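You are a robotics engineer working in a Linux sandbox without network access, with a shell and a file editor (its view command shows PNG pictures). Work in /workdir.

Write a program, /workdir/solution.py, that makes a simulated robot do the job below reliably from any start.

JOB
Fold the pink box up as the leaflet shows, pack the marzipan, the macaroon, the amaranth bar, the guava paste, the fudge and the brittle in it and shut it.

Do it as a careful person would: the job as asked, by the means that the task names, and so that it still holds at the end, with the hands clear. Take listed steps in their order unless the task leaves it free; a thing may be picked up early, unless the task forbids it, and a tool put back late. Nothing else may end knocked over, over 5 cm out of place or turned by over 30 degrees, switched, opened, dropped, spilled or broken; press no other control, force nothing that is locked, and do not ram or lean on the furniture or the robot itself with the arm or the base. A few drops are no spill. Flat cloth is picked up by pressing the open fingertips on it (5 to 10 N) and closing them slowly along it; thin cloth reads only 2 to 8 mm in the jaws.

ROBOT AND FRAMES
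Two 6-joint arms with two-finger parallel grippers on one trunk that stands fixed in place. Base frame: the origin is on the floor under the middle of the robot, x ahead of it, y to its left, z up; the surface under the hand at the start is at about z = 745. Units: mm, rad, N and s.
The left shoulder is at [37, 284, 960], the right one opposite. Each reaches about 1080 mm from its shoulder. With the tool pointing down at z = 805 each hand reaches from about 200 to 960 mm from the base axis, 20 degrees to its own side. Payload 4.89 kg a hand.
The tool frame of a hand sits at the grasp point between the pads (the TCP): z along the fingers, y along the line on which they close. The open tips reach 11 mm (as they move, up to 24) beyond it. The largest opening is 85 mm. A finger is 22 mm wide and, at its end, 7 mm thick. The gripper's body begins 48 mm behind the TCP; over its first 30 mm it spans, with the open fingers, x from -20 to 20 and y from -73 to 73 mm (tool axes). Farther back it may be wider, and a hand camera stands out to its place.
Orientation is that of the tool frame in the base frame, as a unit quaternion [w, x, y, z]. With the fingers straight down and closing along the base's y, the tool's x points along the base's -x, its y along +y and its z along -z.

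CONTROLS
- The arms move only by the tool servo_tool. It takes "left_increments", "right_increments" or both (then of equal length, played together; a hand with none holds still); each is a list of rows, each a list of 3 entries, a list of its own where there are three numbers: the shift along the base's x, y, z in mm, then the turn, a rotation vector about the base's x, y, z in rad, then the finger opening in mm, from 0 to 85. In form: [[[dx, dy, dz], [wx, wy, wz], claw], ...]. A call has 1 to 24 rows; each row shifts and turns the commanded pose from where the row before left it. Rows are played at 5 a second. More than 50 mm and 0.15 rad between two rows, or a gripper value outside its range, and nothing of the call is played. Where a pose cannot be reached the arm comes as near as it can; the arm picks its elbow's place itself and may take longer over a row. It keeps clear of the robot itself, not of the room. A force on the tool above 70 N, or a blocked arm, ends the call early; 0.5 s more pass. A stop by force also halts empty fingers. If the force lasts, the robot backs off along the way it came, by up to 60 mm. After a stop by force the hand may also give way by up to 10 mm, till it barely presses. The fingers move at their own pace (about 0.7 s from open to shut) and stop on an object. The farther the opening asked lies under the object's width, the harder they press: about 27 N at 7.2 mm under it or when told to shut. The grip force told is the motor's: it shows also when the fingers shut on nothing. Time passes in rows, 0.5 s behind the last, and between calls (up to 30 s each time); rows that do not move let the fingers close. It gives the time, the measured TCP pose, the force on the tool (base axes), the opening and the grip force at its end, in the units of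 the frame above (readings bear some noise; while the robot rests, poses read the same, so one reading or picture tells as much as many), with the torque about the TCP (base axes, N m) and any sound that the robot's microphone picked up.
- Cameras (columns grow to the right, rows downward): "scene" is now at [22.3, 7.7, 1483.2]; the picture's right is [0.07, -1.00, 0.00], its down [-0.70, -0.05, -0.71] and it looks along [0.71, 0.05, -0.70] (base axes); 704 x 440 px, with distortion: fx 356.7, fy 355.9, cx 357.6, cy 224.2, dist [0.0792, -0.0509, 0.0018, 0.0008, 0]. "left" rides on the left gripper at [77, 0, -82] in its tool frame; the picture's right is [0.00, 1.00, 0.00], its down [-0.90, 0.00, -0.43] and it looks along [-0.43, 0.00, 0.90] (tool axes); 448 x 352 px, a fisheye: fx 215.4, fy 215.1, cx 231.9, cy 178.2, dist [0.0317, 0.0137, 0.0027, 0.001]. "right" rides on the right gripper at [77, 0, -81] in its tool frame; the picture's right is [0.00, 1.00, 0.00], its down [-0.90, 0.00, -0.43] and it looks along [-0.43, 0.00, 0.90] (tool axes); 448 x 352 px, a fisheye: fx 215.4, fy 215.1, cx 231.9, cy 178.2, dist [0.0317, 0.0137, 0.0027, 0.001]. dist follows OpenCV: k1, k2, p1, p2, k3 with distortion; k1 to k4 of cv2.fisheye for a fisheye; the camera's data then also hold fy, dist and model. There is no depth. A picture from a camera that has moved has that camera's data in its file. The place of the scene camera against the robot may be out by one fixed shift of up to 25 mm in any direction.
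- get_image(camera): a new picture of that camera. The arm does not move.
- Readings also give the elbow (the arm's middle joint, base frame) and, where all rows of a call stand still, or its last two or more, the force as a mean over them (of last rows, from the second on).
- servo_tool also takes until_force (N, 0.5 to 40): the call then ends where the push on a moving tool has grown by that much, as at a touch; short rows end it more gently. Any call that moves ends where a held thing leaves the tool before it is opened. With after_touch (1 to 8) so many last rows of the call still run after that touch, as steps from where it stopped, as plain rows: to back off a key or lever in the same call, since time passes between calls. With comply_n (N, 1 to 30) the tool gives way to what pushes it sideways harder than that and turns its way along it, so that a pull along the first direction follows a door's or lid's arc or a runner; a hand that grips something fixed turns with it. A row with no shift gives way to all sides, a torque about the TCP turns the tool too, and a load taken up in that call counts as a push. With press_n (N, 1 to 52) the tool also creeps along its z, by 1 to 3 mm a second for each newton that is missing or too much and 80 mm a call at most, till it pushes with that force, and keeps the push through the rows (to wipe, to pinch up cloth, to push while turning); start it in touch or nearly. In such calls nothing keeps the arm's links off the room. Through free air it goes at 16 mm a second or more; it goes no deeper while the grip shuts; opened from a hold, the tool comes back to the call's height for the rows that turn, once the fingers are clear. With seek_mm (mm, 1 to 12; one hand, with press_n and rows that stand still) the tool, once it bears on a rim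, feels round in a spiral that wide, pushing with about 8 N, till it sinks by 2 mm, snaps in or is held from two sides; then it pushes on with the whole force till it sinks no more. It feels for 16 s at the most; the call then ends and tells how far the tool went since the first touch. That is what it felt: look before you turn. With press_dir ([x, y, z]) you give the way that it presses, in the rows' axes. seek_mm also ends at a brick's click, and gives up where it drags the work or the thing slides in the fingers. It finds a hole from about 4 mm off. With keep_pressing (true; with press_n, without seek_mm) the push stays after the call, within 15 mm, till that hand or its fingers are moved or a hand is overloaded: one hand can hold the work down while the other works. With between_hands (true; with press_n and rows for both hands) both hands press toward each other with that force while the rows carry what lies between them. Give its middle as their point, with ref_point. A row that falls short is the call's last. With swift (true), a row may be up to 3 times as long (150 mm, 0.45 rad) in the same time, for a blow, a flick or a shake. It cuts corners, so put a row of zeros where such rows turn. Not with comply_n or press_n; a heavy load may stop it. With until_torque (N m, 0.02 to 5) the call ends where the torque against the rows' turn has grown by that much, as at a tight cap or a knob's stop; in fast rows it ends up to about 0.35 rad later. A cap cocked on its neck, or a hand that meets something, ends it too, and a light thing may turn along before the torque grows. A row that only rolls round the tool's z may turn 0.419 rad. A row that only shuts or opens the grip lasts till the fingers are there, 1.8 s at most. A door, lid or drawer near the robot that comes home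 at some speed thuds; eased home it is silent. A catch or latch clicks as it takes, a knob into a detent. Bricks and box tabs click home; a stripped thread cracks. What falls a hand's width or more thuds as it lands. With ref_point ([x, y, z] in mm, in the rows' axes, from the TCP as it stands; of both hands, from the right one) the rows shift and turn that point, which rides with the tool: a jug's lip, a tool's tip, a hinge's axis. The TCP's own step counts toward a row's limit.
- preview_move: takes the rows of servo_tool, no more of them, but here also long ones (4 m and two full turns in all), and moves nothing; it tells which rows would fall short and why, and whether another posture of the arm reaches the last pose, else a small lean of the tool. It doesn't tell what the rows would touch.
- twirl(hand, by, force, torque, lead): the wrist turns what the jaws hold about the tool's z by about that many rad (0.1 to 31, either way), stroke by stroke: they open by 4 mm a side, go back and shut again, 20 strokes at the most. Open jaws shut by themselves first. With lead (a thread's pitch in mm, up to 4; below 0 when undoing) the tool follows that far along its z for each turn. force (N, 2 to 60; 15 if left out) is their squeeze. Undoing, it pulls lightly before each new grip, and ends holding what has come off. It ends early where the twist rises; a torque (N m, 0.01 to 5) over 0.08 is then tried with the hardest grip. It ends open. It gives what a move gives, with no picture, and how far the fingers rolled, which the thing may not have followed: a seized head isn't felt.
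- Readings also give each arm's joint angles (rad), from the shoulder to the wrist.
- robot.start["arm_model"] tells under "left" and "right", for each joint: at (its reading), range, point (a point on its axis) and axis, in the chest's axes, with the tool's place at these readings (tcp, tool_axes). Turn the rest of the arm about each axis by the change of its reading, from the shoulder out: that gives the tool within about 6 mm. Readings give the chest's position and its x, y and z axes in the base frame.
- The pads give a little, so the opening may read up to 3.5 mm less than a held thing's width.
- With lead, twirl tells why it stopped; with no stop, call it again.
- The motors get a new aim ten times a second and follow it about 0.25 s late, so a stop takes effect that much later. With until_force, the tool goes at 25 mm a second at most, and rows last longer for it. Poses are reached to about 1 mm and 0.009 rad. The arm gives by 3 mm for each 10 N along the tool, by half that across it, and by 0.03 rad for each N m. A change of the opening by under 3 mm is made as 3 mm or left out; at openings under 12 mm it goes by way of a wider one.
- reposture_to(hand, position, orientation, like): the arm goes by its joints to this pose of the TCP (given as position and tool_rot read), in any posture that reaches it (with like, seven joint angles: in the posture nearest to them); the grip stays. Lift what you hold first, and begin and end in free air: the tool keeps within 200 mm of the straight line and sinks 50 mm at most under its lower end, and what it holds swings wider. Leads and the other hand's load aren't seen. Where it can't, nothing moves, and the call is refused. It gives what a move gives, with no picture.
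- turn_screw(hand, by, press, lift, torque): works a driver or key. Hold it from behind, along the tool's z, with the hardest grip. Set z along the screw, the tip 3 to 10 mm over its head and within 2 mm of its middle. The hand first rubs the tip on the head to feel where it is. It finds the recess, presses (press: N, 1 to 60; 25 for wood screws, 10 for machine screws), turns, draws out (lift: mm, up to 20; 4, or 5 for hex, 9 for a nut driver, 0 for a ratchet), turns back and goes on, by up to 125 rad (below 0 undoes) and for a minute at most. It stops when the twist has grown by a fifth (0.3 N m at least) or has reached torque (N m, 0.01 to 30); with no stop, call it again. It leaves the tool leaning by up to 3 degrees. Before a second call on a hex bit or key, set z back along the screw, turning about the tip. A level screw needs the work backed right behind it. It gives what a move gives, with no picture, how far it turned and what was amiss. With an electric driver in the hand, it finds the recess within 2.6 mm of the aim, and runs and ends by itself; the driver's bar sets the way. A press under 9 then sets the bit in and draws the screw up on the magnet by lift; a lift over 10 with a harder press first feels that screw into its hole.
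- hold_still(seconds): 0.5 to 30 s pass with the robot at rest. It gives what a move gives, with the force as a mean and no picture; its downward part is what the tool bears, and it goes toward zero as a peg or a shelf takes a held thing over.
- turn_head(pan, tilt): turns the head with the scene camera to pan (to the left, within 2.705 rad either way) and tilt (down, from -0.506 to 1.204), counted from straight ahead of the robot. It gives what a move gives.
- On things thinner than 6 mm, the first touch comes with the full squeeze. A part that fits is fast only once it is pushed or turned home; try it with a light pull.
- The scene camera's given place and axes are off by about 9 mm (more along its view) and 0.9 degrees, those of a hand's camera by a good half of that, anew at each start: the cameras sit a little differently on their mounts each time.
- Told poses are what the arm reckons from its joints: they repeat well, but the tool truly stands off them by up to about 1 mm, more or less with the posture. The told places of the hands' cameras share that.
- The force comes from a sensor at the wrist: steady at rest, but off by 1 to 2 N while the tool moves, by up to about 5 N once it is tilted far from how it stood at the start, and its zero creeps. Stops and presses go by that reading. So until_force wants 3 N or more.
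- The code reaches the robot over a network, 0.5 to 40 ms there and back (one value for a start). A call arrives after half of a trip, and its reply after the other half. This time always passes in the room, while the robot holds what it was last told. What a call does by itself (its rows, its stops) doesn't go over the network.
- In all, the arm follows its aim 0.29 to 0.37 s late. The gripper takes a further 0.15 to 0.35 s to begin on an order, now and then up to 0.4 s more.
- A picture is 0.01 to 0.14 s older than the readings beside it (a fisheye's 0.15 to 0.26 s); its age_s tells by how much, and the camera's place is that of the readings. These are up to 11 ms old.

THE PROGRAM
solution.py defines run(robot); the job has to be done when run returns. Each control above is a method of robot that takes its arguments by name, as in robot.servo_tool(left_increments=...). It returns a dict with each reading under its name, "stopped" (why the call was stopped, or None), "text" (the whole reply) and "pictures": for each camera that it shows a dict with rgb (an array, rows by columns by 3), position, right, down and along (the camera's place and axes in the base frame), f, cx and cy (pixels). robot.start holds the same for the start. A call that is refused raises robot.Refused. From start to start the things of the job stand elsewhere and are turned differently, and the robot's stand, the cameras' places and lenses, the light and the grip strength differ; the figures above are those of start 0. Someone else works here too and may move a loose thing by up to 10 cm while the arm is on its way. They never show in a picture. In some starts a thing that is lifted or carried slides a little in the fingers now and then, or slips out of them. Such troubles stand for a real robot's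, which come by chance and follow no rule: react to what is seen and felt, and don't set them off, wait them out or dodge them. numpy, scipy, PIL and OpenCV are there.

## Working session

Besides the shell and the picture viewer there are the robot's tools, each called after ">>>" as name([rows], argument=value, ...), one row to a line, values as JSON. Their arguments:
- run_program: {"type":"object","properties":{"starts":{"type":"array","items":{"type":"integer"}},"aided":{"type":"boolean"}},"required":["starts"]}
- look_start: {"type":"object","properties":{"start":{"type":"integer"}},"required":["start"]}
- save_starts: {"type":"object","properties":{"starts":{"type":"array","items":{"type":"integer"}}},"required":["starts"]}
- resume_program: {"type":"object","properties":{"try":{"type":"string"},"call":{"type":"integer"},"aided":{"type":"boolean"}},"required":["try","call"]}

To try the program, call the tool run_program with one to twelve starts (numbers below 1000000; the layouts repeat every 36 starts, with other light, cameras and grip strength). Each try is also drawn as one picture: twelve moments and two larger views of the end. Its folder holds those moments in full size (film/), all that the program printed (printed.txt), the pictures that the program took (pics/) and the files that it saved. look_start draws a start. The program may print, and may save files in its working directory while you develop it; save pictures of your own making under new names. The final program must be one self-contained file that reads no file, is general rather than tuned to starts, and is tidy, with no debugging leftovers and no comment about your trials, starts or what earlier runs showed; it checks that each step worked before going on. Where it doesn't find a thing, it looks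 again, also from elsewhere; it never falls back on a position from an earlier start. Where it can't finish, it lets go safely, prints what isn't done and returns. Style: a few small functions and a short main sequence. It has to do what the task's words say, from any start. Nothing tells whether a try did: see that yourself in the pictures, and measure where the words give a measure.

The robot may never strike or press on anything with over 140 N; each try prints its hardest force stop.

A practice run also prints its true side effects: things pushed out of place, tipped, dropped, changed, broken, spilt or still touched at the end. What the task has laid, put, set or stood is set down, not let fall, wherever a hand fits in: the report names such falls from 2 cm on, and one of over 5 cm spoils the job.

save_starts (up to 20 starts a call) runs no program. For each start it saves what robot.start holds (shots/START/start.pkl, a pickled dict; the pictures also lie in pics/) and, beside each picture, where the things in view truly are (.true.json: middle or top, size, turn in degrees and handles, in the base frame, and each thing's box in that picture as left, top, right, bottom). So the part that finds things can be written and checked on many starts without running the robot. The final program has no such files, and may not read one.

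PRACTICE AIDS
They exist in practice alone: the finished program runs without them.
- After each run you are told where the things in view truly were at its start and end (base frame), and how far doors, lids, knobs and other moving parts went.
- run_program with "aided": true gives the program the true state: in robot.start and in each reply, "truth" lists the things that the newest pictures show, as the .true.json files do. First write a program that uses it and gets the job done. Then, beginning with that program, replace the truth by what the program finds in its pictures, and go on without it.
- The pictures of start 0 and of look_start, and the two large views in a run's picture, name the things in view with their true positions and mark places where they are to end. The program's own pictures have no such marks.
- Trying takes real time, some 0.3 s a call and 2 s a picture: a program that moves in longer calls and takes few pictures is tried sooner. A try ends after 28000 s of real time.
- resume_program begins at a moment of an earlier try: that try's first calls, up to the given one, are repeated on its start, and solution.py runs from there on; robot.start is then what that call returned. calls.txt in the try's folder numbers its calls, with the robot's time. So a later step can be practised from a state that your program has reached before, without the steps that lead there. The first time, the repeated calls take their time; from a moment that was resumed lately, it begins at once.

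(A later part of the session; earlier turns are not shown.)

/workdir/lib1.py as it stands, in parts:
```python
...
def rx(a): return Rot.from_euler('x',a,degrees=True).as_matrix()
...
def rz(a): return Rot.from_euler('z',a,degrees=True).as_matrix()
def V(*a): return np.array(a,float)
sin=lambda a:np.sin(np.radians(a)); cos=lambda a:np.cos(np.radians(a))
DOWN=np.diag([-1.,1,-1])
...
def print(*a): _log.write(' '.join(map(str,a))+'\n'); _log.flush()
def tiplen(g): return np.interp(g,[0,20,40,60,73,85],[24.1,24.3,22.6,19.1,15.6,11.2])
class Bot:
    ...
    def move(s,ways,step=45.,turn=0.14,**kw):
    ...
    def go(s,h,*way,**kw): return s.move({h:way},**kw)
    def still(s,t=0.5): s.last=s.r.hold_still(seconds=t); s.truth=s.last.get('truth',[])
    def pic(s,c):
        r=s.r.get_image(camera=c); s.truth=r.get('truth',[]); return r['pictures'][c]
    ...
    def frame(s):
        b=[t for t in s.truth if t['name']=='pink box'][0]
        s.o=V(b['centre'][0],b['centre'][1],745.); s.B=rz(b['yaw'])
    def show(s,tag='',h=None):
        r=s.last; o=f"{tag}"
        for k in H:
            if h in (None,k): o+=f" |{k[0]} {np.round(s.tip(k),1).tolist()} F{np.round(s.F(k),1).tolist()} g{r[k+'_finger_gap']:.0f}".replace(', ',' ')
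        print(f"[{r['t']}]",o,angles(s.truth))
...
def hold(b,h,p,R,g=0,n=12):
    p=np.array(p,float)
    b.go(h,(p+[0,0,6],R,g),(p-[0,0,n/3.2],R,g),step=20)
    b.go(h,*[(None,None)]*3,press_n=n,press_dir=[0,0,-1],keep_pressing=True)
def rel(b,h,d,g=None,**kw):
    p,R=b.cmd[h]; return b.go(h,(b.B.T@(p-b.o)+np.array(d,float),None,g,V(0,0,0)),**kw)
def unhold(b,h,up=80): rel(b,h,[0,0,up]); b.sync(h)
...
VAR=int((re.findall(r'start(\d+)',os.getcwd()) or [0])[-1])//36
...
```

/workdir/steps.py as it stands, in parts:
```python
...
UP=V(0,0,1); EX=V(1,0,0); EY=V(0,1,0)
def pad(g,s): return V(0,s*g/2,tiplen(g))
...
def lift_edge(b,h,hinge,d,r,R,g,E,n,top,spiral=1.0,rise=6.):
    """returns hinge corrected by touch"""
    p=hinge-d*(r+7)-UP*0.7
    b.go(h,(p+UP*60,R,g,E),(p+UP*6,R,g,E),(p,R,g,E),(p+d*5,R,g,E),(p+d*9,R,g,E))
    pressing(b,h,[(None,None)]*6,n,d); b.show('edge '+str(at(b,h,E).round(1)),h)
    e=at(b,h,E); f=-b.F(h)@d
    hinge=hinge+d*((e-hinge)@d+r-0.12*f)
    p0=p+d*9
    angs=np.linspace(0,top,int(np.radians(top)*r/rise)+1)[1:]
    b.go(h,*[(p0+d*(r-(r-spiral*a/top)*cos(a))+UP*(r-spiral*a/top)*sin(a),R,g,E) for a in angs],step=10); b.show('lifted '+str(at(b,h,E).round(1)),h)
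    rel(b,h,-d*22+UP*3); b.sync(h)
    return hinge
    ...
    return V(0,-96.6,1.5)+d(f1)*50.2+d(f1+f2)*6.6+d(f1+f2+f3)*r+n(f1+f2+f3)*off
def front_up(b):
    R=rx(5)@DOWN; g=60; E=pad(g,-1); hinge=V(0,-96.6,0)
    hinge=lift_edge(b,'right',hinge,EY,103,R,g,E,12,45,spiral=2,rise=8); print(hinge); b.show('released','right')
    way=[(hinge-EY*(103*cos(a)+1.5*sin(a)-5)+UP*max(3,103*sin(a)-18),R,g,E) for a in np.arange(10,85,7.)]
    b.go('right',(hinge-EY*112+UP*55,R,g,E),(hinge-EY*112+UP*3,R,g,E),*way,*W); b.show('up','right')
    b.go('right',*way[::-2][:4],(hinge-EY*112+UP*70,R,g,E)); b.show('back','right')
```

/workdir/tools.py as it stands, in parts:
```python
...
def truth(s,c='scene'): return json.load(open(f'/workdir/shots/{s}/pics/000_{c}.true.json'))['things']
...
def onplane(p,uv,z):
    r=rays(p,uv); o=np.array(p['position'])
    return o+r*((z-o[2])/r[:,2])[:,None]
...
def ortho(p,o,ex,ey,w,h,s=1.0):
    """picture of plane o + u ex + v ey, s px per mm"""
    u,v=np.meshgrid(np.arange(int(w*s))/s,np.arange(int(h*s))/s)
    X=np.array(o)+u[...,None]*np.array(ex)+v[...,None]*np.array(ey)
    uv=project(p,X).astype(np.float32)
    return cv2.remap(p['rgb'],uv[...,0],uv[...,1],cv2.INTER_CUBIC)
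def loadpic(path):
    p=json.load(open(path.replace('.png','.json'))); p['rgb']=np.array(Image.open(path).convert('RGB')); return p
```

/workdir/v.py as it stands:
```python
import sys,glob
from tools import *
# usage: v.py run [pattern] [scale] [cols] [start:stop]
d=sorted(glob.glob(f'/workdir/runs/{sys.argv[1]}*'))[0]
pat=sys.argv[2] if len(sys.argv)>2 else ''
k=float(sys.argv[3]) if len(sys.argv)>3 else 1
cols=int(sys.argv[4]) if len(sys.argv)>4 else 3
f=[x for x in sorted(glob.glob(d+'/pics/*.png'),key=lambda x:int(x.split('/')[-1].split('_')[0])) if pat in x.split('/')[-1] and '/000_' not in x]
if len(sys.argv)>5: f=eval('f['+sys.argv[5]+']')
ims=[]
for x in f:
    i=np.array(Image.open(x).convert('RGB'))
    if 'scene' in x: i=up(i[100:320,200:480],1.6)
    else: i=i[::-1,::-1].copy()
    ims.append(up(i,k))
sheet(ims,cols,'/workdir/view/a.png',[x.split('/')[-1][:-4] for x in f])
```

```bash
cd /workdir; for d in $(ls -d runs/* | tail -3); do echo $d $(stat -c '%y' $d/solution.py | cut -c12-19) $(stat -c '%y' $d/log.txt | cut -c12-19); cat $d/log.txt; done
```

```text
runs/016_start0 17:10:10 17:15:43
/workdir/runs/016_start0 0
[6.8] hold |l [-100.8 59.3 121.5] F[0.4 -0.3 -0.1] g60 |r [-0.0 -9.0 8.8] F[-6.5 -2.1 34.6] g0 box 746 204 y-7 
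[10.8] edge [-128.8   28.9    2.1] |l [-99.0 28.9 4.9] F[-2.6 -0.3 4.3] g61 box 746 204 y-7 
   resync left [ 9.8 -1.   0.8] 0.005
[13.7] lifted [-111.    29.    34.9] |l [-81.1 29.1 37.6] F[-0.7 0.3 -0.5] g60 box 746 204 y-7 
[-81.34184242  30.           0.        ]
[14.6] released |l [-102.3 29.7 40.2] F[0.3 -0.5 -1.0] g60 box 746 204 y-7 
[19.3] over |l [-35.2 30.0 26.5] F[-0.4 0.2 0.0] g30 box 746 204 y-7 
[24.8] held |l [-35.2 30.0 26.6] F[-0.5 0.1 -0.1] g30 box 746 204 y-7 
[26.7] free |l [-104.0 30.0 74.9] F[-0.7 -0.1 -0.6] g60 box 746 204 y-7 
[31.3] edge [138.8  30.2   1.7] |l [109.0 30.2 4.7] F[14.5 -0.7 0.1] g63 box 746 204 y-7 rs=3 
[33.2] lifted [121.2  30.2  37.5] |l [91.3 30.2 40.3] F[9.7 -0.6 2.8] g62 box 746 205 y-7 rs=50 
   resync left [-4.3  0.2  0.6] 0.003
[92.78674353 30.          0.        ]
[34.1] released |l [108.6 30.1 40.4] F[-0.3 0.3 -0.5] g60 box 746 205 y-7 rs=21 
[38.8] over |l [49.2 30.0 29.5] F[2.5 -0.3 6.6] g30 box 746 205 y-7 rbe=-1 rfe=-1 rs=135 
[44.3] held |l [49.0 30.1 29.3] F[2.4 -0.3 6.5] g30 box 746 205 y-7 rbe=-2 rfe=-2 rs=136 
[46.2] free |l [115.8 30.3 73.9] F[0.2 0.5 -0.1] g60 box 746 205 y-7 rbe=-1 rfe=-1 rs=79 
STOPPED stopped in row 21 (left hand): the held thing left the tool; the commanded pose is now the measured one
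[50.7] ear over |l [84.1 66.8 23.9] F[0.8 1.9 0.1] g16 box 746 205 y-7 rbe=161 rfe=-1 rs=91 
[52.2] ear free |l [78.9 67.5 73.9] F[-0.3 -0.0 0.1] g25 box 746 205 y-7 rbe=85 rfe=-1 rs=79 
[57.7] ear over |l [-83.4 67.5 24.0] F[0.3 -0.2 -0.7] g17 box 746 205 y-7 rbe=84 rfe=-1 rs=79 
[59.2] ear free |l [-79.4 67.1 73.7] F[0.1 0.7 -0.2] g25 box 746 205 y-7 rbe=84 rfe=-1 rs=79 
[66.0] hold |l [-0.9 46.1 6.5] F[-7.7 -1.6 29.3] g0 |r [-60.3 -139.7 90.7] F[1.4 2.2 0.5] g55 box 746 204 y-7 rbe=84 rs=79 
[71.9] ear over |r [-82.0 -67.7 24.5] F[1.7 1.7 0.2] g17 box 747 204 y-7 rbe=84 rs=79 
[73.4] ear free |r [-78.1 -67.7 73.6] F[1.0 2.2 0.1] g25 box 747 204 y-7 rbe=84 rs=79 
STOPPED stopped in row 24 (right hand): the held thing left the tool; the commanded pose is now the measured one
[78.6] ear over |r [83.3 -67.5 24.4] F[2.3 1.1 0.3] g17 box 746 206 y-7 rbe=84 rfe=158 rs=90 
[80.1] ear free |r [78.5 -66.8 74.0] F[1.1 1.4 0.0] g25 box 746 206 y-8 rbe=84 rfe=82 rs=79 
[80.1] ears |l [-0.9 47.2 6.4] F[-8.8 1.5 29.9] g0 |r [78.5 -66.8 74.0] F[1.1 1.4 0.0] g25 box 746 206 y-8 rbe=84 rfe=82 rs=79 
[86.1] edge [   0.4 -198.1   -0.2] |r [0.5 -168.3 2.9] F[-0.4 -11.5 3.9] g63 box 746 206 y-8 rbe=84 rfe=82 rs=79 
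   resync right [-0.5  3.  -0.6] 0.004
[88.8] lifted [  -0.4 -162.9   70.1] |r [-0.4 -133.1 72.9] F[0.3 0.1 -0.4] g60 box 746 206 y-8 fw=2 iw=-2 rbe=84 rfe=82 rs=79 wt=2 
[  0.         -96.50465686   0.        ]
[89.8] released |r [-0.6 -155.2 75.6] F[0.5 0.7 -0.2] g60 box 746 206 y-8 fw=2 iw=-2 rbe=84 rfe=82 rs=79 wt=2 
[93.7] up |r [0.0 -80.6 86.4] F[-0.3 0.5 0.2] g60 box 747 206 y-8 fw=4 iw=2 rbe=84 rfe=82 rs=79 wt=12 
[95.3] back |r [0.4 -178.3 72.6] F[-0.1 0.9 -0.2] g60 box 747 206 y-8 fw=4 iw=2 rbe=84 rfe=82 rs=79 wt=12 
[95.3] end |l [0.2 48.2 6.4] F[-5.0 3.5 29.8] g0 |r [0.4 -178.3 72.6] F[-0.1 0.9 -0.2] g60 box 747 206 y-8 fw=4 iw=2 rbe=84 rfe=82 rs=79 wt=12 
runs/016_start36 17:10:10 17:15:42
/workdir/runs/016_start36 1
[6.6] hold |l [-101.3 59.0 121.1] F[0.3 0.1 -0.2] g60 |r [0.1 -9.4 9.4] F[-8.9 -2.6 34.0] g0 box 746 204 y-7 
[10.6] edge [-129.5   28.8    2. ] |l [-99.7 29.0 4.6] F[-3.8 -0.8 6.0] g61 box 746 204 y-7 
   resync left [ 9.4 -0.9  0.4] 0.005
[13.3] lifted [-111.5   29.    34.6] |l [-81.6 29.1 37.2] F[-0.1 -0.3 -0.6] g60 box 746 204 y-7 
[-82.19799141  30.           0.        ]
[14.2] released |l [-103.2 29.2 40.1] F[-0.0 0.4 0.0] g60 box 746 204 y-7 
[18.9] over |l [-35.9 30.0 26.0] F[-0.1 0.3 0.1] g30 box 746 204 y-7 
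[25.3] free |l [-105.3 29.9 74.4] F[0.3 0.4 -0.5] g60 box 746 204 y-7 
[30.0] edge [140.2  30.4   0.7] |l [110.3 30.6 3.5] F[15.4 -0.2 -0.3] g62 box 746 204 y-7 rs=2 
[31.9] lifted [122.3  30.7  37.7] |l [92.5 30.8 40.2] F[10.4 0.4 4.1] g62 box 746 204 y-7 rs=50 
   resync left [-2.6  0.5 -0.2] 0.006
[94.23543324 30.          0.        ]
[32.8] released |l [110.4 30.5 39.5] F[-0.2 -0.2 0.2] g60 box 746 204 y-7 rs=21 
[37.4] over |l [49.5 29.5 29.4] F[4.1 -0.7 5.2] g31 box 746 204 y-7 rbe=-1 rfe=-1 rs=135 
[43.9] free |l [116.7 29.4 75.0] F[0.3 -0.2 -0.2] g61 box 747 204 y-7 rbe=-1 rfe=-1 rs=76 
[48.7] ear over |l [83.7 67.0 24.4] F[1.1 0.1 -0.1] g17 box 747 204 y-7 rbe=160 rfe=-1 rs=91 
[50.4] ear free |l [79.6 66.9 74.2] F[-0.2 -0.3 0.0] g25 box 747 205 y-7 rbe=85 rfe=-1 rs=76 
[55.8] ear over |l [-82.6 66.7 24.1] F[0.4 -0.2 0.0] g17 box 747 205 y-7 rbe=85 rfe=-1 rs=76 
[57.3] ear free |l [-79.4 67.2 73.9] F[0.2 0.3 0.1] g25 box 747 205 y-7 rbe=85 rfe=-1 rs=76 
   resync right [ 0.4  0.4 -9.5] 0.004
[63.9] hold |l [-0.3 45.4 6.4] F[-8.4 -3.1 30.9] g0 |r [-61.2 -140.6 90.6] F[-0.0 0.1 0.0] g55 box 747 204 y-7 rbe=85 rs=76 
[69.6] ear over |r [-83.0 -67.3 24.6] F[0.0 0.7 0.1] g17 box 747 204 y-7 rbe=85 rs=76 
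[71.1] ear free |r [-78.7 -66.8 73.3] F[0.1 0.4 -1.7] g25 box 747 204 y-7 rbe=85 rs=76 
STOPPED stopped in row 24 (right hand): the held thing left the tool; the commanded pose is now the measured one
[76.5] ear over |r [84.5 -67.2 25.2] F[0.4 1.5 -0.8] g17 box 747 205 y-7 rbe=85 rfe=158 rs=90 
[78.0] ear free |r [79.3 -68.5 74.4] F[-0.2 0.5 -1.1] g25 box 747 205 y-7 rbe=85 rfe=85 rs=76 
[78.0] ears |l [0.0 45.8 6.3] F[-7.2 -1.9 30.1] g0 |r [79.3 -68.5 74.4] F[-0.2 0.5 -1.1] g25 box 747 205 y-7 rbe=85 rfe=85 rs=76 
[84.0] edge [   0.6 -198.9    0.4] |r [0.7 -169.1 3.2] F[-2.1 -10.8 3.7] g62 box 747 205 y-7 rbe=85 rfe=84 rs=76 
   resync right [-0.   2.5 -0.2] 0.003
[86.7] lifted [  -0.  -163.5   70.5] |r [-0.0 -133.6 73.2] F[-0.1 0.6 -0.6] g60 box 747 205 y-7 fw=1 iw=-2 rbe=85 rfe=84 rs=76 
[  0.         -97.24785799   0.        ]
[87.5] released |r [0.2 -155.5 76.2] F[0.1 0.0 0.3] g60 box 747 205 y-7 fw=1 iw=-2 rbe=85 rfe=84 rs=76 
[91.4] up |r [-0.1 -81.9 85.8] F[-0.4 0.1 -0.1] g60 box 747 205 y-7 fw=1 rbe=85 rfe=84 rs=76 
[93.1] back |r [0.5 -180.3 72.8] F[-0.5 0.7 0.3] g60 box 747 205 y-7 fw=1 iw=-2 rbe=85 rfe=84 rs=76 
[93.1] end |l [0.6 46.1 6.5] F[-6.0 1.0 29.6] g0 |r [0.5 -180.3 72.8] F[-0.5 0.7 0.3] g60 box 747 205 y-7 fw=1 iw=-2 rbe=85 rfe=84 rs=76 
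runs/016_start72 17:10:10 17:16:38
/workdir/runs/016_start72 2
   resync right [ 0.6 -0.6  1.5] 0.001
[7.4] hold |l [-100.0 58.9 121.3] F[0.3 0.0 0.4] g60 |r [0.1 -9.4 9.5] F[-9.4 -3.6 35.1] g0 box 746 204 y-7 
[11.3] edge [-135.8   29.7   -0.3] |l [-105.9 29.8 2.7] F[-14.1 2.5 2.2] g63 box 748 204 y-7 
[13.2] lifted [-119.    29.6   36.4] |l [-89.1 29.6 39.4] F[-10.8 3.5 4.4] g63 box 749 204 y-7 ls=48 
   resync left [ 6.1 -0.3  0.6] 0.003
[-89.66045663  30.           0.        ]
[14.9] released |l [-106.8 29.7 40.4] F[0.2 -0.3 0.0] g60 box 749 204 y-7 ls=19 
[19.6] over |l [-43.4 29.5 29.3] F[-3.0 0.0 7.6] g31 box 749 204 y-7 lbe=-5 lfe=-5 ls=137 
[32.1] held |l [-43.2 29.5 29.0] F[-2.3 -0.2 6.5] g31 box 749 204 y-7 lbe=-7 lfe=-7 ls=138 
[33.9] free |l [-111.5 30.4 74.7] F[0.0 0.0 -0.4] g60 box 749 204 y-7 lbe=-1 lfe=-1 ls=82 
[38.6] edge [138.8  30.2   0.9] |l [108.9 30.2 3.7] F[15.5 0.7 -0.2] g62 box 748 204 y-7 lfe=-1 ls=82 rs=1 
[40.5] lifted [121.2  30.3  37.3] |l [91.3 30.2 40.0] F[10.5 1.2 3.8] g62 box 748 204 y-7 lfe=-1 ls=82 rs=50 
   resync left [-3.7 -0.2 -0. ] 0.002
[92.85269159 30.          0.        ]
[41.3] released |l [109.2 29.8 39.7] F[0.5 -0.1 0.7] g60 box 748 204 y-7 lfe=-1 ls=82 rs=20 
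[46.0] over |l [48.7 29.8 29.0] F[3.4 0.0 5.5] g31 box 748 204 y-7 lfe=-1 ls=82 rbe=-1 rfe=-1 rs=135 
[58.5] held |l [48.5 29.9 28.7] F[2.9 0.2 5.2] g31 box 748 204 y-7 lfe=-1 ls=82 rbe=-2 rfe=-2 rs=136 
[60.3] free |l [115.5 30.0 75.3] F[0.6 0.9 -0.1] g60 box 748 204 y-7 lfe=-1 ls=82 rbe=-1 rfe=-1 rs=80 
[65.2] ear over |l [84.6 67.3 24.1] F[0.4 0.5 0.3] g17 box 748 204 y-7 lfe=-1 ls=82 rbe=159 rfe=-1 rs=90 
[66.6] ear free |l [79.3 66.9 74.3] F[0.4 0.1 -0.1] g25 box 748 204 y-7 lfe=-1 ls=82 rbe=86 rfe=-1 rs=81 
STOPPED stopped in row 24 (left hand): the held thing left the tool; the commanded pose is now the measured one
[71.7] ear over |l [-82.7 66.6 23.7] F[-0.9 -0.7 -1.1] g17 box 749 204 y-7 lbe=160 lfe=-1 ls=92 rfe=-1 rs=81 
[73.1] ear free |l [-78.8 67.0 73.8] F[0.0 -0.1 -0.2] g25 box 749 204 y-7 lbe=84 lfe=-1 ls=82 rfe=-1 rs=81 
   resync right [ -0.2   0.2 -10.6] 0.002
   resync right [-0.4  1.3  0.8] 0.005
[80.4] hold |l [-1.6 44.5 6.9] F[-7.9 -4.0 29.1] g0 |r [-62.0 -139.6 91.6] F[-0.0 0.3 -0.2] g56 box 749 204 y-7 lbe=83 lfe=-1 ls=82 rbe=84 rs=81 
[86.8] ear over |r [-83.0 -67.8 24.0] F[-0.6 -0.3 0.6] g17 box 751 204 y-7 lbe=83 lfe=158 ls=89 rbe=84 rs=80 
[88.2] ear free |r [-78.4 -68.2 73.4] F[0.3 -0.3 -0.6] g25 box 751 204 y-7 lbe=83 lfe=88 ls=82 rbe=84 rs=80 
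STOPPED stopped in row 24 (right hand): the held thing left the tool; the commanded pose is now the measured one
[94.6] ear over |r [85.3 -67.9 24.0] F[1.3 -1.2 -0.2] g15 box 750 204 y-7 lbe=83 ls=82 rbe=84 rfe=161 rs=92 
[96.1] ear free |r [78.1 -67.4 74.2] F[0.3 -0.7 -0.9] g25 box 749 204 y-8 lbe=83 ls=82 rbe=84 rfe=88 rs=81 
[96.1] ears |l [-0.7 45.4 6.8] F[-6.8 -1.7 29.3] g0 |r [78.1 -67.4 74.2] F[0.3 -0.7 -0.9] g25 box 749 204 y-8 lbe=83 ls=82 rbe=84 rfe=88 rs=81 
[102.0] edge [  -0.6 -198.2    0.4] |r [-0.6 -168.4 3.6] F[-0.1 -11.8 4.3] g63 box 750 204 y-8 lbe=83 lfe=87 rbe=84 rfe=86 
   resync right [-1.4  2.9 -0.4] 0.007
[104.7] lifted [  -1.3 -162.9   70.2] |r [-1.4 -133.1 73.2] F[0.2 -0.5 0.0] g61 box 750 205 y-8 iw=-1 lbe=83 lfe=87 rbe=84 rfe=86 wt=1 
[  0.         -96.62737684   0.        ]
[105.5] released |r [-1.3 -155.6 76.0] F[-0.3 -0.3 0.6] g61 box 750 205 y-8 iw=-1 lbe=83 ls=82 rbe=84 rfe=86 wt=1 
[109.3] up |r [0.1 -81.2 86.8] F[-0.1 -0.8 0.0] g61 box 750 205 y-8 lbe=83 lfe=87 ls=82 rbe=84 rfe=86 rs=81 
[111.0] back |r [0.1 -178.7 72.8] F[0.5 0.2 0.3] g61 box 750 205 y-8 iw=-1 lbe=83 ls=82 rbe=84 rs=81 wt=1 
[111.0] end |l [0.0 45.8 6.8] F[-5.7 0.4 28.6] g0 |r [0.1 -178.7 72.8] F[0.5 0.2 0.3] g61 box 750 205 y-8 iw=-1 lbe=83 ls=82 rbe=84 rs=81 wt=1 
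```

```bash
cd /workdir
tail -12 runs/016_start72/calls.txt | tr '\n' ';'
python3 - <<'EOF'
s=open('steps.py').read()
s=s.replace("(p,R,g,E),(p+d*5,R,g,E),(p+d*9,R,g,E))","(p,R,g,E),*W,(p+d*5,R,g,E),(p+d*9,R,g,E))")
s=s[:s.index("def front_up")]+'''def front_up(b):
    h='right'; R=rx(5)@DOWN; g=60; E=pad(g,-1); hinge=V(0,-150,0)
    hinge=lift_edge(b,h,hinge,EY,49.5,R,g,E,16,65,spiral=2,rise=6); print(hinge); b.show('released',h)
    R=rx(25)@DOWN; c=hinge+EY*53.4
    b.go(h,(c-EY*112+UP*45,R,g,E),(c-EY*108+UP*3,R,g,E),*W,(c-EY*92+UP*3,R,g,E)); b.show('under',h)
    def P(a): return (c+np.interp(a,[0,50,100],[92,86,80])*(UP*sin(a)-EY*cos(a)),rx(np.interp(a,[30,90],[25,0]))@DOWN,g,E)
    for part in ([6,12,18,24],[31,38,45,52],[60,68,76,84],[92,100,106]):
        b.go(h,*[P(a) for a in part]); b.show(f'arc {part[-1]}',h)
    b.go(h,*[P(a) for a in (90,75,60,45)],(c-EY*100+UP*70,DOWN,g,E),(c-EY*100+UP*125,DOWN,g,E)); b.show('back',h)
    return c
def front_roll(b,c):
    h='right'; R=DOWN; g=50
    back=V(0,g/2+4,tiplen(g)); E=pad(g,1)
    b.go(h,(c-EY*95+UP*125,R,g,back),(c-EY*85+UP*55,R,g,back)); b.show('behind',h)
    b.go(h,*[(c+82*(UP*sin(a)-EY*cos(a)),R,g,back) for a in np.arange(45,101,8.)],*W); b.show('up',h)
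    top=c+UP*51.7
    for t in (45,70,90,110,130,150):
        y=40*sin(t)+2*cos(t)*-1; z=40*cos(t)+2*sin(t)
        gg=g if t<90 else min(g,y+1.5+2)
        Et=V(0,gg/2+4*np.clip((120-t)/60,0,1),tiplen(gg))
        b.go(h,(top+EY*y+UP*z,R,gg,Et),*W,step=6); b.show(f'roll {t}',h)
        if t in (45,110): b.pic('left')
    for gg in (16,10,4):
        b.go(h,(c+UP*18+EY*(max(gg,9.6)/2-1.5),R,gg),*W,step=6); b.show(f'squeeze {gg}',h)
    b.go(h,(c+UP*18+EY*3.3,R,30),*W,*W,(c+UP*80+EY*3.3,R,30)); b.show('free',h)
'''
open('steps.py','w').write(s)
EOF
cat > exp.py <<'EOF'
def run(robot):
    b=Bot(robot); b.frame(); b.show('start')
    c=front_up(b)
    front_roll(b,c)
    b.pic('left'); b.pic('right'); b.show('end')
EOF
cat lib1.py steps.py exp.py > solution.py
```

```text
26 86.8 s servo_tool;27 88.2 s servo_tool;28 94.6 s servo_tool;29 96.1 s servo_tool;30 96.1 s get_image;31 100.2 s servo_tool;32 102.0 s servo_tool;33 104.7 s servo_tool;34 105.5 s servo_tool;35 109.3 s servo_tool;36 111.0 s servo_tool;37 111.0 s get_image;
```

>>> resume_program(try="016_start72", call=29, aided=true)

```text
start 72: the program ran to its end; ended at 138 s after 26 calls; force stops 0; side effects: sweets box is still touched; picture: runs/017_start72/film.png
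truly, at the start (base frame, mm): pink box middle [745.0, 204.0, 746.0], turned -7.0 degrees; marzipan middle [713.0, -93.0, 762.0], turned 10.0 degrees; pink box inside top [746.0, 206.0, 748.0], turned -7.0 degrees; macaroon middle [720.0, -164.0, 764.0], turned 3.0 degrees; amaranth bar middle [791.0, -85.0, 763.0], turned 12.0 degrees; guava paste middle [798.0, -157.0, 763.0], turned 10.0 degrees; fudge middle [868.0, -77.0, 763.0], turned 3.0 degrees; brittle middle [875.0, -149.0, 762.0], turned 12.0 degrees; sweets board middle [794.0, -121.0, 749.0], turned -84.0 degrees; pink box left side middle [630.0, 218.0, 746.0], turned to 0.0 degrees (shut 90.0, open 0.0); pink box inner wall middle [724.0, 27.0, 746.0], turned to 0.0 degrees (shut 90.0, open 0.0); pink box left back ear middle [644.0, 338.0, 746.0], turned to 0.0 degrees (shut 90.0, open 0.0); pink box wall top middle [728.0, 55.0, 746.0], turned to -0.0 degrees (shut 90.0, open 0.0); pink box back wall middle [760.0, 325.0, 746.0], turned to -0.0 degrees (shut 90.0, open 0.0); pink box left front ear middle [615.0, 96.0, 746.0], turned to -0.0 degrees (shut 90.0, open 0.0); pink box front wall middle [731.0, 83.0, 746.0], turned to -0.0 degrees (shut 90.0, open 0.0)
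truly, at the end (base frame, mm): pink box middle [751.0, 205.0, 746.0], turned -8.0 degrees; marzipan middle [713.0, -93.0, 762.0], turned 10.0 degrees; pink box inside top [751.0, 207.0, 748.0], turned -8.0 degrees; macaroon middle [720.0, -164.0, 764.0], turned 3.0 degrees; amaranth bar middle [791.0, -85.0, 763.0], turned 12.0 degrees; guava paste middle [798.0, -157.0, 763.0], turned 10.0 degrees; fudge middle [868.0, -77.0, 763.0], turned 3.0 degrees; brittle middle [875.0, -149.0, 762.0], turned 12.0 degrees; pink box inner wall middle [736.0, 98.0, 805.0], turned to 69.4 degrees (shut 90.0, open 0.0); pink box wall top middle [733.0, 78.0, 789.0], turned to 28.0 degrees (shut 90.0, open 0.0); pink box back wall middle [768.0, 326.0, 747.0], turned to 0.3 degrees (shut 90.0, open 0.0); pink box left back ear middle [698.0, 310.0, 775.0], turned to 83.1 degrees (shut 90.0, open 0.0); pink box right back ear middle [831.0, 291.0, 776.0], turned to 84.3 degrees (shut 90.0, open 0.0); pink box front wall middle [735.0, 94.0, 766.0], turned to 51.6 degrees (shut 90.0, open 0.0); pink box left front ear middle [673.0, 120.0, 775.0], turned to 87.0 degrees (shut 90.0, open 0.0); pink box left side middle [657.0, 218.0, 771.0], turned to 82.4 degrees (shut 90.0, open 0.0)
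truly, parts that move: pink box left side turns from 90 (shut) to 0 (open) degrees: 0 at the start, 0 to 138 on the way, 82.4 at the end; pink box inner wall turns from 90 (shut) to 0 (open) degrees: 0 at the start, 0 to 121.9 on the way, 69.4 at the end; pink box left back ear turns from 90 (shut) to 0 (open) degrees: 0 at the start, -7 to 160.5 on the way, 83.1 at the end; pink box wall top turns from 90 (shut) to 0 (open) degrees: -0 at the start, -0 to 57 on the way, 28 at the end; pink box back wall turns from 90 (shut) to 0 (open) degrees: -0 at the start, -0 to 0.3 on the way, 0.3 at the end; pink box left front ear turns from 90 (shut) to 0 (open) degrees: -0 at the start, -7.1 to 157.7 on the way, 87 at the end; pink box front wall turns from 90 (shut) to 0 (open) degrees: -0 at the start, -0.1 to 90.8 on the way, 51.6 at the end; pink box right side turns from 90 (shut) to 0 (open) degrees: 0 at the start, 0 to 135.6 on the way, 80.8 at the end
```

```bash
cd /workdir; ./L | sed 's/lbe=8. //; s/rbe=8. //'; python3 v.py 017 '' 1 4
```

```text
/workdir/runs/017_start72 2
[96.1] start |l [-1.6 45.3 6.8] F[-6.8 -1.9 29.3] g0 |r [79.3 -66.2 74.3] F[0.3 -0.7 -0.9] g25 box 749 204 y-8 ls=82 rfe=88 rs=81 
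[102.4] edge [   0.6 -197.7    0.2] |r [0.6 -167.9 3.3] F[-1.5 -14.7 4.8] g64 box 750 205 y-8 lfe=87 rfe=86 
[104.8] lifted [   0.5 -165.3   46.2] |r [0.5 -135.5 49.0] F[1.2 -7.0 7.8] g62 box 750 206 y-8 iw=60 lfe=87 rfe=86 wt=12 
   resync right [-0.6  5.1 -0.9] 0.005
[   0.         -149.98248049    0.        ]
[106.3] released |r [-0.6 -155.0 47.2] F[0.3 -0.1 0.0] g60 box 750 206 y-8 iw=27 lfe=87 rfe=86 wt=2 
[108.3] under |r [-0.0 -161.4 16.8] F[-0.1 -0.2 0.4] g60 box 750 206 y-8 iw=27 lfe=87 rfe=86 wt=2 
[109.8] arc 24 |r [0.4 -151.2 49.0] F[-0.3 -1.4 -1.2] g60 box 750 206 y-8 fw=8 iw=35 lfe=87 rfe=86 wt=5 
[111.2] arc 52 |r [0.5 -121.4 76.6] F[-0.1 -2.2 -0.5] g60 box 751 206 y-8 fw=26 iw=47 lfe=87 rfe=86 wt=10 
[112.6] arc 84 |r [0.3 -76.6 84.1] F[1.5 -2.7 3.2] g61 box 751 206 y-8 fw=52 iw=57 lfe=87 rfe=86 wt=12 
[113.9] arc 106 |r [0.1 -45.5 78.9] F[1.7 -2.1 3.7] g61 box 751 206 y-8 fw=72 iw=62 lfe=87 rfe=86 wt=14 
[116.3] back |r [0.6 -166.6 125.7] F[0.3 0.0 -0.1] g60 box 751 206 y-8 fw=33 iw=30 ls=82 rs=81 wt=3 
[117.8] behind |r [0.3 -210.6 55.7] F[-0.3 -0.3 0.7] g50 box 751 206 y-8 fw=33 iw=30 ls=82 rs=81 wt=3 
[120.2] up |r [-0.0 -121.5 82.2] F[-0.0 -1.8 0.8] g50 box 751 206 y-8 fw=80 iw=39 lfe=88 rfe=87 wt=6 
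[122.1] roll 45 |r [-0.3 -98.9 81.8] F[-0.0 -1.8 0.6] g50 box 751 206 y-8 fw=91 iw=41 lfe=91 rfe=91 wt=7 
[123.8] roll 70 |r [0.3 -87.5 69.4] F[-0.2 -1.2 3.4] g51 box 751 206 y-8 fw=91 iw=59 lfe=92 rfe=92 wt=13 
[125.4] roll 90 |r [0.5 -80.1 56.1] F[-1.4 -0.9 4.5] g45 box 751 206 y-8 fw=91 iw=79 lfe=92 rfe=92 wt=15 
[127.1] roll 110 |r [0.5 -78.4 44.4] F[-0.7 1.8 6.9] g44 box 751 206 y-8 fw=89 iw=99 lfe=90 rfe=89 wt=14 
[128.6] roll 130 |r [0.7 -78.4 40.1] F[-2.9 4.1 19.8] g38 box 751 205 y-8 fw=90 iw=108 lfe=90 rfe=90 wt=15 
[130.0] roll 150 |r [0.6 -82.4 38.3] F[-4.9 2.0 33.9] g29 box 751 205 y-8 fw=89 iw=111 lfe=90 rfe=90 wt=22 
[131.2] squeeze 16 |r [0.4 -84.8 35.4] F[-1.7 7.1 27.6] g23 box 751 205 y-8 fw=89 iw=114 lfe=90 rfe=90 wt=29 
[132.5] squeeze 10 |r [0.7 -86.8 31.4] F[-0.9 11.4 20.5] g19 box 751 205 y-8 fw=89 iw=116 lfe=90 rfe=90 wt=38 
[134.6] squeeze 4 |r [1.0 -91.1 26.3] F[0.8 2.3 14.1] g9 box 751 205 y-8 fw=91 iw=122 lfe=90 rfe=90 wt=57 
[137.8] free |r [-0.5 -93.1 80.0] F[0.1 0.1 -0.6] g30 box 751 205 y-8 fw=52 iw=70 lfe=87 rfe=86 wt=28 
[137.8] end |l [-0.2 46.3 6.7] F[-3.0 -1.7 30.3] g0 |r [-0.5 -93.1 80.0] F[0.1 0.1 -0.6] g30 box 751 205 y-8 fw=52 iw=69 lfe=87 rfe=86 wt=28 
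```

View /workdir/view/a.png

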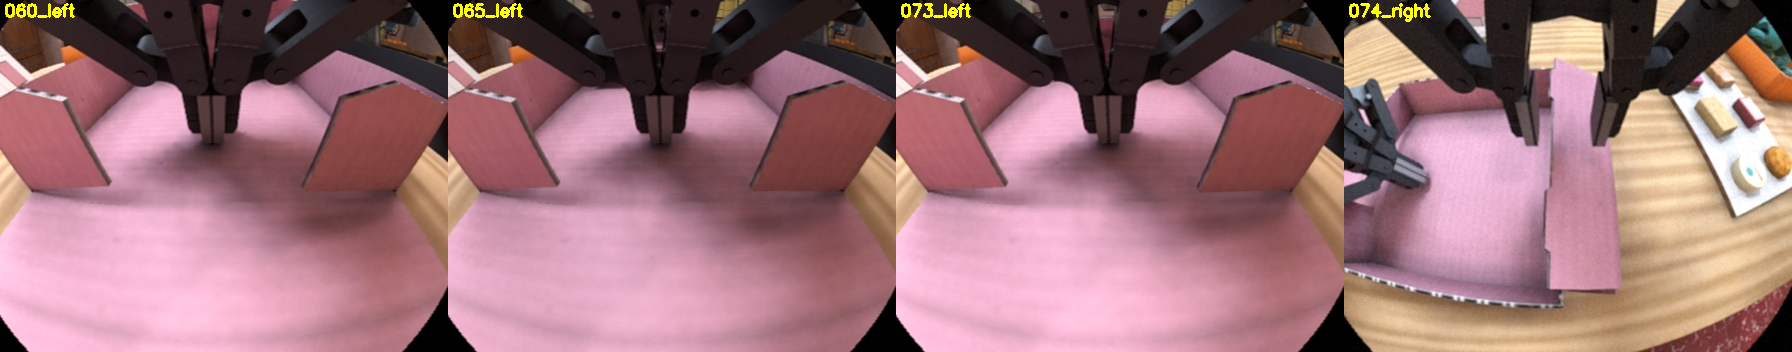

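```bash
cd /workdir && d=runs/017_start72; stat -c '%n %y' $d/solution.py $d/log.txt $d/film | cut -c1-60; cat $d/calls.txt | tr '\n' ';'
```

```text
runs/017_start72/solution.py 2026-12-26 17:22:54.274193411 +
runs/017_start72/log.txt 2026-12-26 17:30:36.001857846 +0000
runs/017_start72/film 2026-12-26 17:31:21.965855782 +0000
1 5.0 s servo_tool;2 6.2 s servo_tool;3 7.4 s servo_tool;4 9.5 s servo_tool;5 11.3 s servo_tool;6 13.2 s servo_tool;7 14.9 s servo_tool;8 19.6 s servo_tool;9 32.1 s hold_still;10 33.9 s servo_tool;11 36.8 s servo_tool;12 38.6 s servo_tool;13 40.5 s servo_tool;14 41.3 s servo_tool;15 46.0 s servo_tool;16 58.5 s hold_still;17 60.3 s servo_tool;18 65.2 s servo_tool;19 66.6 s servo_tool;20 71.7 s servo_tool;21 73.1 s servo_tool;22 75.2 s servo_tool;23 77.5 s servo_tool;24 79.2 s servo_tool;25 80.4 s servo_tool;26 86.8 s servo_tool;27 88.2 s servo_tool;28 94.6 s servo_tool;29 96.1 s servo_tool;30 100.5 s servo_tool;31 102.4 s servo_tool;32 104.8 s servo_tool;33 106.3 s servo_tool;34 108.3 s servo_tool;35 109.8 s servo_tool;36 111.2 s servo_tool;37 112.6 s servo_tool;38 113.9 s servo_tool;39 116.3 s servo_tool;40 117.8 s servo_tool;41 120.2 s servo_tool;42 122.1 s servo_tool;43 122.1 s get_image;44 123.8 s servo_tool;45 125.4 s servo_tool;46 127.1 s servo_tool;47 127.1 s get_image;48 128.6 s servo_tool;49 130.0 s servo_tool;50 131.2 s servo_tool;51 132.5 s servo_tool;52 134.6 s servo_tool;53 137.8 s servo_tool;54 137.9 s get_image;55 137.9 s get_image;
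```

```bash
cd /workdir
cat > o1.py <<'EOF'
from tools import *
import glob
t=[x for x in truth(3) if x['name']=='pink box'][0]; y=np.radians(t['yaw']); ex=np.array([np.cos(y),np.sin(y),0]); ey=np.array([-np.sin(y),np.cos(y),0]); o=np.array([*t['centre'][:2],748.])
best=[]
for f in sorted(glob.glob('runs/003_start3/pics/*left.png')):
    p=loadpic(f); c=np.array(p['position'])-o; print(f,(c@ex).round(),(c@ey).round(),c[2].round())
    best.append((np.hypot(c@ex+60,c@ey-250)+c[2],f))
f=sorted(best)[0][1]; p=loadpic(f); s=2.5
im=ortho(p,o+ey*390+ex*160,-ey,-ex,330,320,s).copy()
for Y in range(100,391,20): cv2.line(im,(int((390-Y)*s),0),(int((390-Y)*s),800),(0,0,0),1) if Y%100==0 else None; cv2.putText(im,str(Y),(int((390-Y)*s)-12,790),0,0.4,(0,0,255),1)
for X in range(-140,141,20): cv2.putText(im,str(X),(2,int((160-X)*s)+4),0,0.4,(0,0,255),1)
Image.fromarray(im).save('view/a.png'); print(f)
EOF
python3 o1.py
```

```text
runs/003_start3/pics/000_left.png -254.0 40.0 392.0
runs/003_start3/pics/002_left.png -201.0 -17.0 334.0
runs/003_start3/pics/004_left.png 14.0 113.0 246.0
runs/003_start3/pics/006_left.png -15.0 111.0 145.0
runs/003_start3/pics/009_left.png 24.0 3.0 247.0
runs/003_start3/pics/011_left.png -6.0 2.0 145.0
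runs/003_start3/pics/013_left.png 33.0 -106.0 245.0
runs/003_start3/pics/015_left.png 3.0 -108.0 145.0
runs/003_start3/pics/019_left.png -81.0 -177.0 231.0
runs/003_start3/pics/021_left.png -97.0 -7.0 231.0
runs/003_start3/pics/024_left.png -112.0 162.0 231.0
runs/003_start3/pics/026_left.png -122.0 283.0 231.0
runs/003_start3/pics/028_left.png -150.0 -11.0 284.0
runs/003_start3/pics/006_left.png
```

View /workdir/view/a.png

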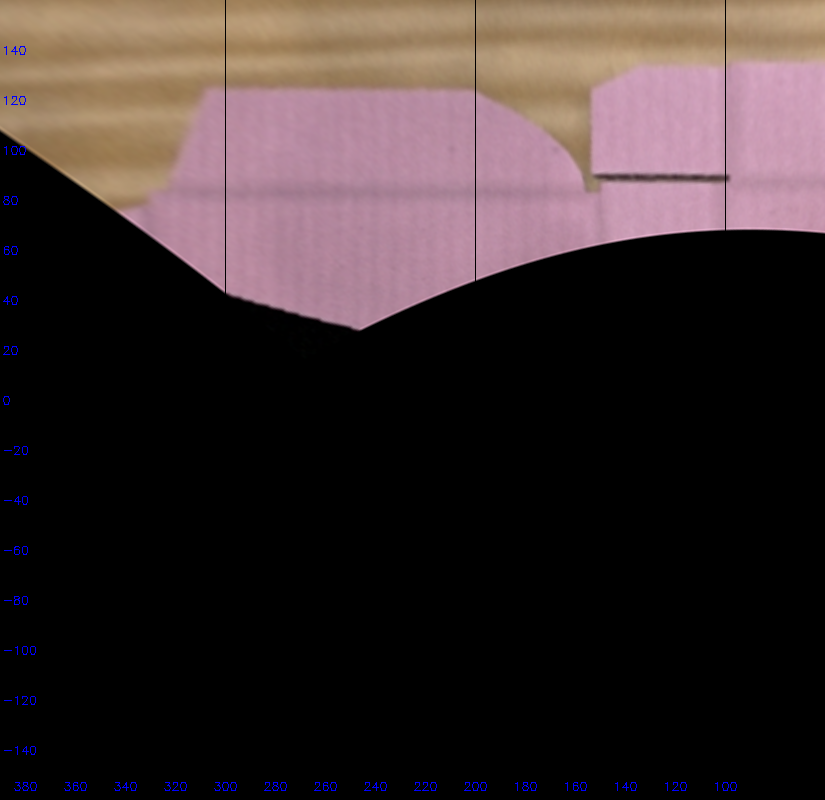

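```bash
cd /workdir && python3 - <<'EOF'
s=open('steps.py').read()
s=s[:s.index("def front_up")]+'''def front_up(b):
    h='right'; R=rx(5)@DOWN; g=60; E=pad(g,-1); hinge=V(0,-150,0)
    hinge=lift_edge(b,h,hinge,EY,49.5,R,g,E,16,55,spiral=1,rise=6)
    R=rx(25)@DOWN; c=hinge+EY*53.4
    b.go(h,(c-EY*112+UP*40,R,g,E),(c-EY*108+UP*3,R,g,E),*W,(c-EY*92+UP*3,R,g,E))
    def P(a): return (c+np.interp(a,[0,50,100],[92,86,80])*(UP*sin(a)-EY*cos(a)),rx(np.interp(a,[30,90],[25,0]))@DOWN,g,E)
    b.go(h,*[P(a) for a in range(8,113,8)]); b.show('front up',h)
    b.go(h,*[P(a) for a in (90,70,50)],(c-EY*100+UP*70,DOWN,g,E),(c-EY*100+UP*120,DOWN,g,E))
    return c
def front_roll(b,c):
    h='right'; R=DOWN; g=50
    back=V(0,g/2+4,tiplen(g)); top=c+UP*51.7
    way=[(c-EY*100+UP*120,R,g,back),(c-EY*90+UP*52,R,g,back)]+[(c+82*(UP*sin(a)-EY*cos(a)),R,g,back) for a in np.arange(42,104,10.)]
    for t in (30,45,60,75,90,105,118):
        y=40*sin(t)-2*cos(t); z=40*cos(t)+2*sin(t); gg=min(g,y+5) if t>=90 else g
        way.append((top+EY*y+UP*z,R,gg,V(0,gg/2+4*np.clip((120-t)/60,0,1),tiplen(gg))))
    b.go(h,*way,*W); b.show('roll',h)
    b.go(h,*[(c+UP*33-EY*1.5,R,gg,pad(gg,-1)) for gg in (32,26,20,14)],(c+UP*33+EY*3.3,R,0),*W,*W); b.show('squeezed',h)
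    for z in (22,12,4):
        b.go(h,(c+UP*z+EY*3.3,R,0),step=4); b.show(f'down {z}',h)
    b.go(h,(c+UP*14+EY*3.3,R,30),*W,*W,(c+UP*80+EY*3.3,R,30)); b.show('free',h)
BACK=V(0,96.6,1.5)
def lidframe(lam):
    bw=min(lam,90)
    return BACK+50.1*V(0,cos(bw),sin(bw)),V(0,cos(lam),sin(lam)),V(0,-sin(lam),cos(lam))
def lid_up(b):
    h='left'; R=rx(-5)@DOWN; g=60; E=pad(g,1)
    hinge=lift_edge(b,h,V(0,329.7,0),-EY,40.6,R,g,E,16,42,spiral=1,rise=5); b.show('flap set',h)
    c=hinge-EY*233.1; R=rx(-30)@DOWN
    b.go(h,(c+EY*285+UP*35,R,g,E),(c+EY*280+UP*2.5,R,g,E),*W,(c+EY*262+UP*2.5,R,g,E)); b.show('under',h)
    def P(a): return (c+np.interp(a,[0,30,60],[262,257,248])*(UP*sin(a)+EY*cos(a)),rx(np.interp(a,[60,90],[-30,0]))@DOWN,g,E)
    b.go(h,*[P(a) for a in (3,7,12,18,24,31,38,45)]); b.show('lid 45',h)
    b.go(h,*[P(a) for a in range(53,102,8)],*W); b.show('lid up',h)
    b.go(h,*[P(a) for a in range(93,28,-8)]); rel(b,h,[0,70,50]); b.pic('left'); b.show('lid rest',h)
def fold_frame(part,lam,rho,tau):
    """tool orientation, hinge point, outward, inner normal"""
    H_,u,n=lidframe(lam)
    if part: out=part*EX; axis=u; p=H_+out*87.1+u*150
    else: out=u; axis=-EX; p=H_+u*183
    t=cos(rho)*out-sin(rho)*n
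    z=-(axis*cos(tau)+t*sin(tau)); x=t*cos(tau)-axis*sin(tau)
    if not part: x=-EX
    return np.c_[x,np.cross(z,x),z],p,out,n
def twist(b,part,rest,top=120):
    h='left'
    def P(psi,g,lam,lift=0):
        tau=np.interp(psi,[0,100],[10,32]) if part else 90
        R,p,out,n=fold_frame(part,lam,-psi,tau)
        return (p+(25 if part else 18)*(cos(psi)*out+sin(psi)*n)-(0 if not part else 5)*lidframe(lam)[1]-R[:,2]*lift,R,g,V(0,0,24))
    a0=0 if part else 12
    b.go(h,P(a0,80,rest,110),P(a0,80,rest)); b.go(h,P(a0,2,rest)); b.show('pinch',h)
    lam=lambda a:rest if part else rest-20*a/top
    b.go(h,*[P(a,2,lam(a)) for a in np.linspace(a0+8,top,15)],*W); b.show('twisted',h)
    b.go(h,*[P(a,8,lam(a*2-top)) for a in np.linspace(top-10,60,6)],P(60,40,rest),P(60,40,rest,100 if part else 60)); b.show('twist free',h)
def squeeze(b,part,rest,wait=4,last=4):
    h='left'; r=30
    def P(psi,lam,more=0,lift=0,back=0,g=None):
        rho=90-psi/2; R,p,out,n=fold_frame(part,lam,rho,30 if part else 90)
        k=1 if R[:,1]@(sin(rho)*out+cos(rho)*n)<0 else -1
        g=g if g is not None else 2*r*cos(psi/2)+3*sin(psi/2)+more
        return (p-r*out-(1.5+back)*n-R[:,2]*lift*0+lidframe(lam)[1]*lift,R,g,V(-11 if part else 0,k*g/2,tiplen(g)))
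    b.go(h,P(55,rest,25,110,30),P(55,rest,25,0,30),*[P(55,l,25) for l in np.linspace(rest,92,6)]); b.show('caught',h)
    b.go(h,P(55,92,12),*[P(a,92) for a in range(55,171,10)],P(178,92,g=last),*W,*W); b.show('squeezed',h)
    b.still(wait)
    b.go(h,*[P(178,l,g=20) for l in np.linspace(92,rest-2,7)],P(178,rest-2,g=50),P(178,rest-2,g=50,lift=100)); b.pic('left'); b.show('squeeze free',h)
def lidangle(b,default):
    T={t['name']:t for t in b.truth}
    if 'pink box back wall' in T and 'pink box lid' in T: return T['pink box back wall']['now']+T['pink box lid']['now']
    return default
'''
open('steps.py','w').write(s)
EOF
cat > exp.py <<'EOF'
def run(robot):
    b=Bot(robot); b.frame()
    front_roll(b,front_up(b))
    RH=rx(35)@rz(90)@DOWN
    unhold(b,'left',100)
    b.move({'left':[([0,330,120],DOWN,60)],'right':[([0,-40,120],RH,0)]}); b.frame()
    hold(b,'right',[0,-10,9],RH,0,35); b.frame(); b.show('hold')
    lid_up(b); b.frame()
    rest=lidangle(b,44); print('rest',rest)
    for part in (-1,1,0):
        twist(b,part,rest); squeeze(b,part,rest); b.frame(); rest=lidangle(b,rest)
    b.pic('scene'); b.show('end')
EOF
cat lib1.py steps.py exp.py > solution.py
```

```text
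(no output)
```

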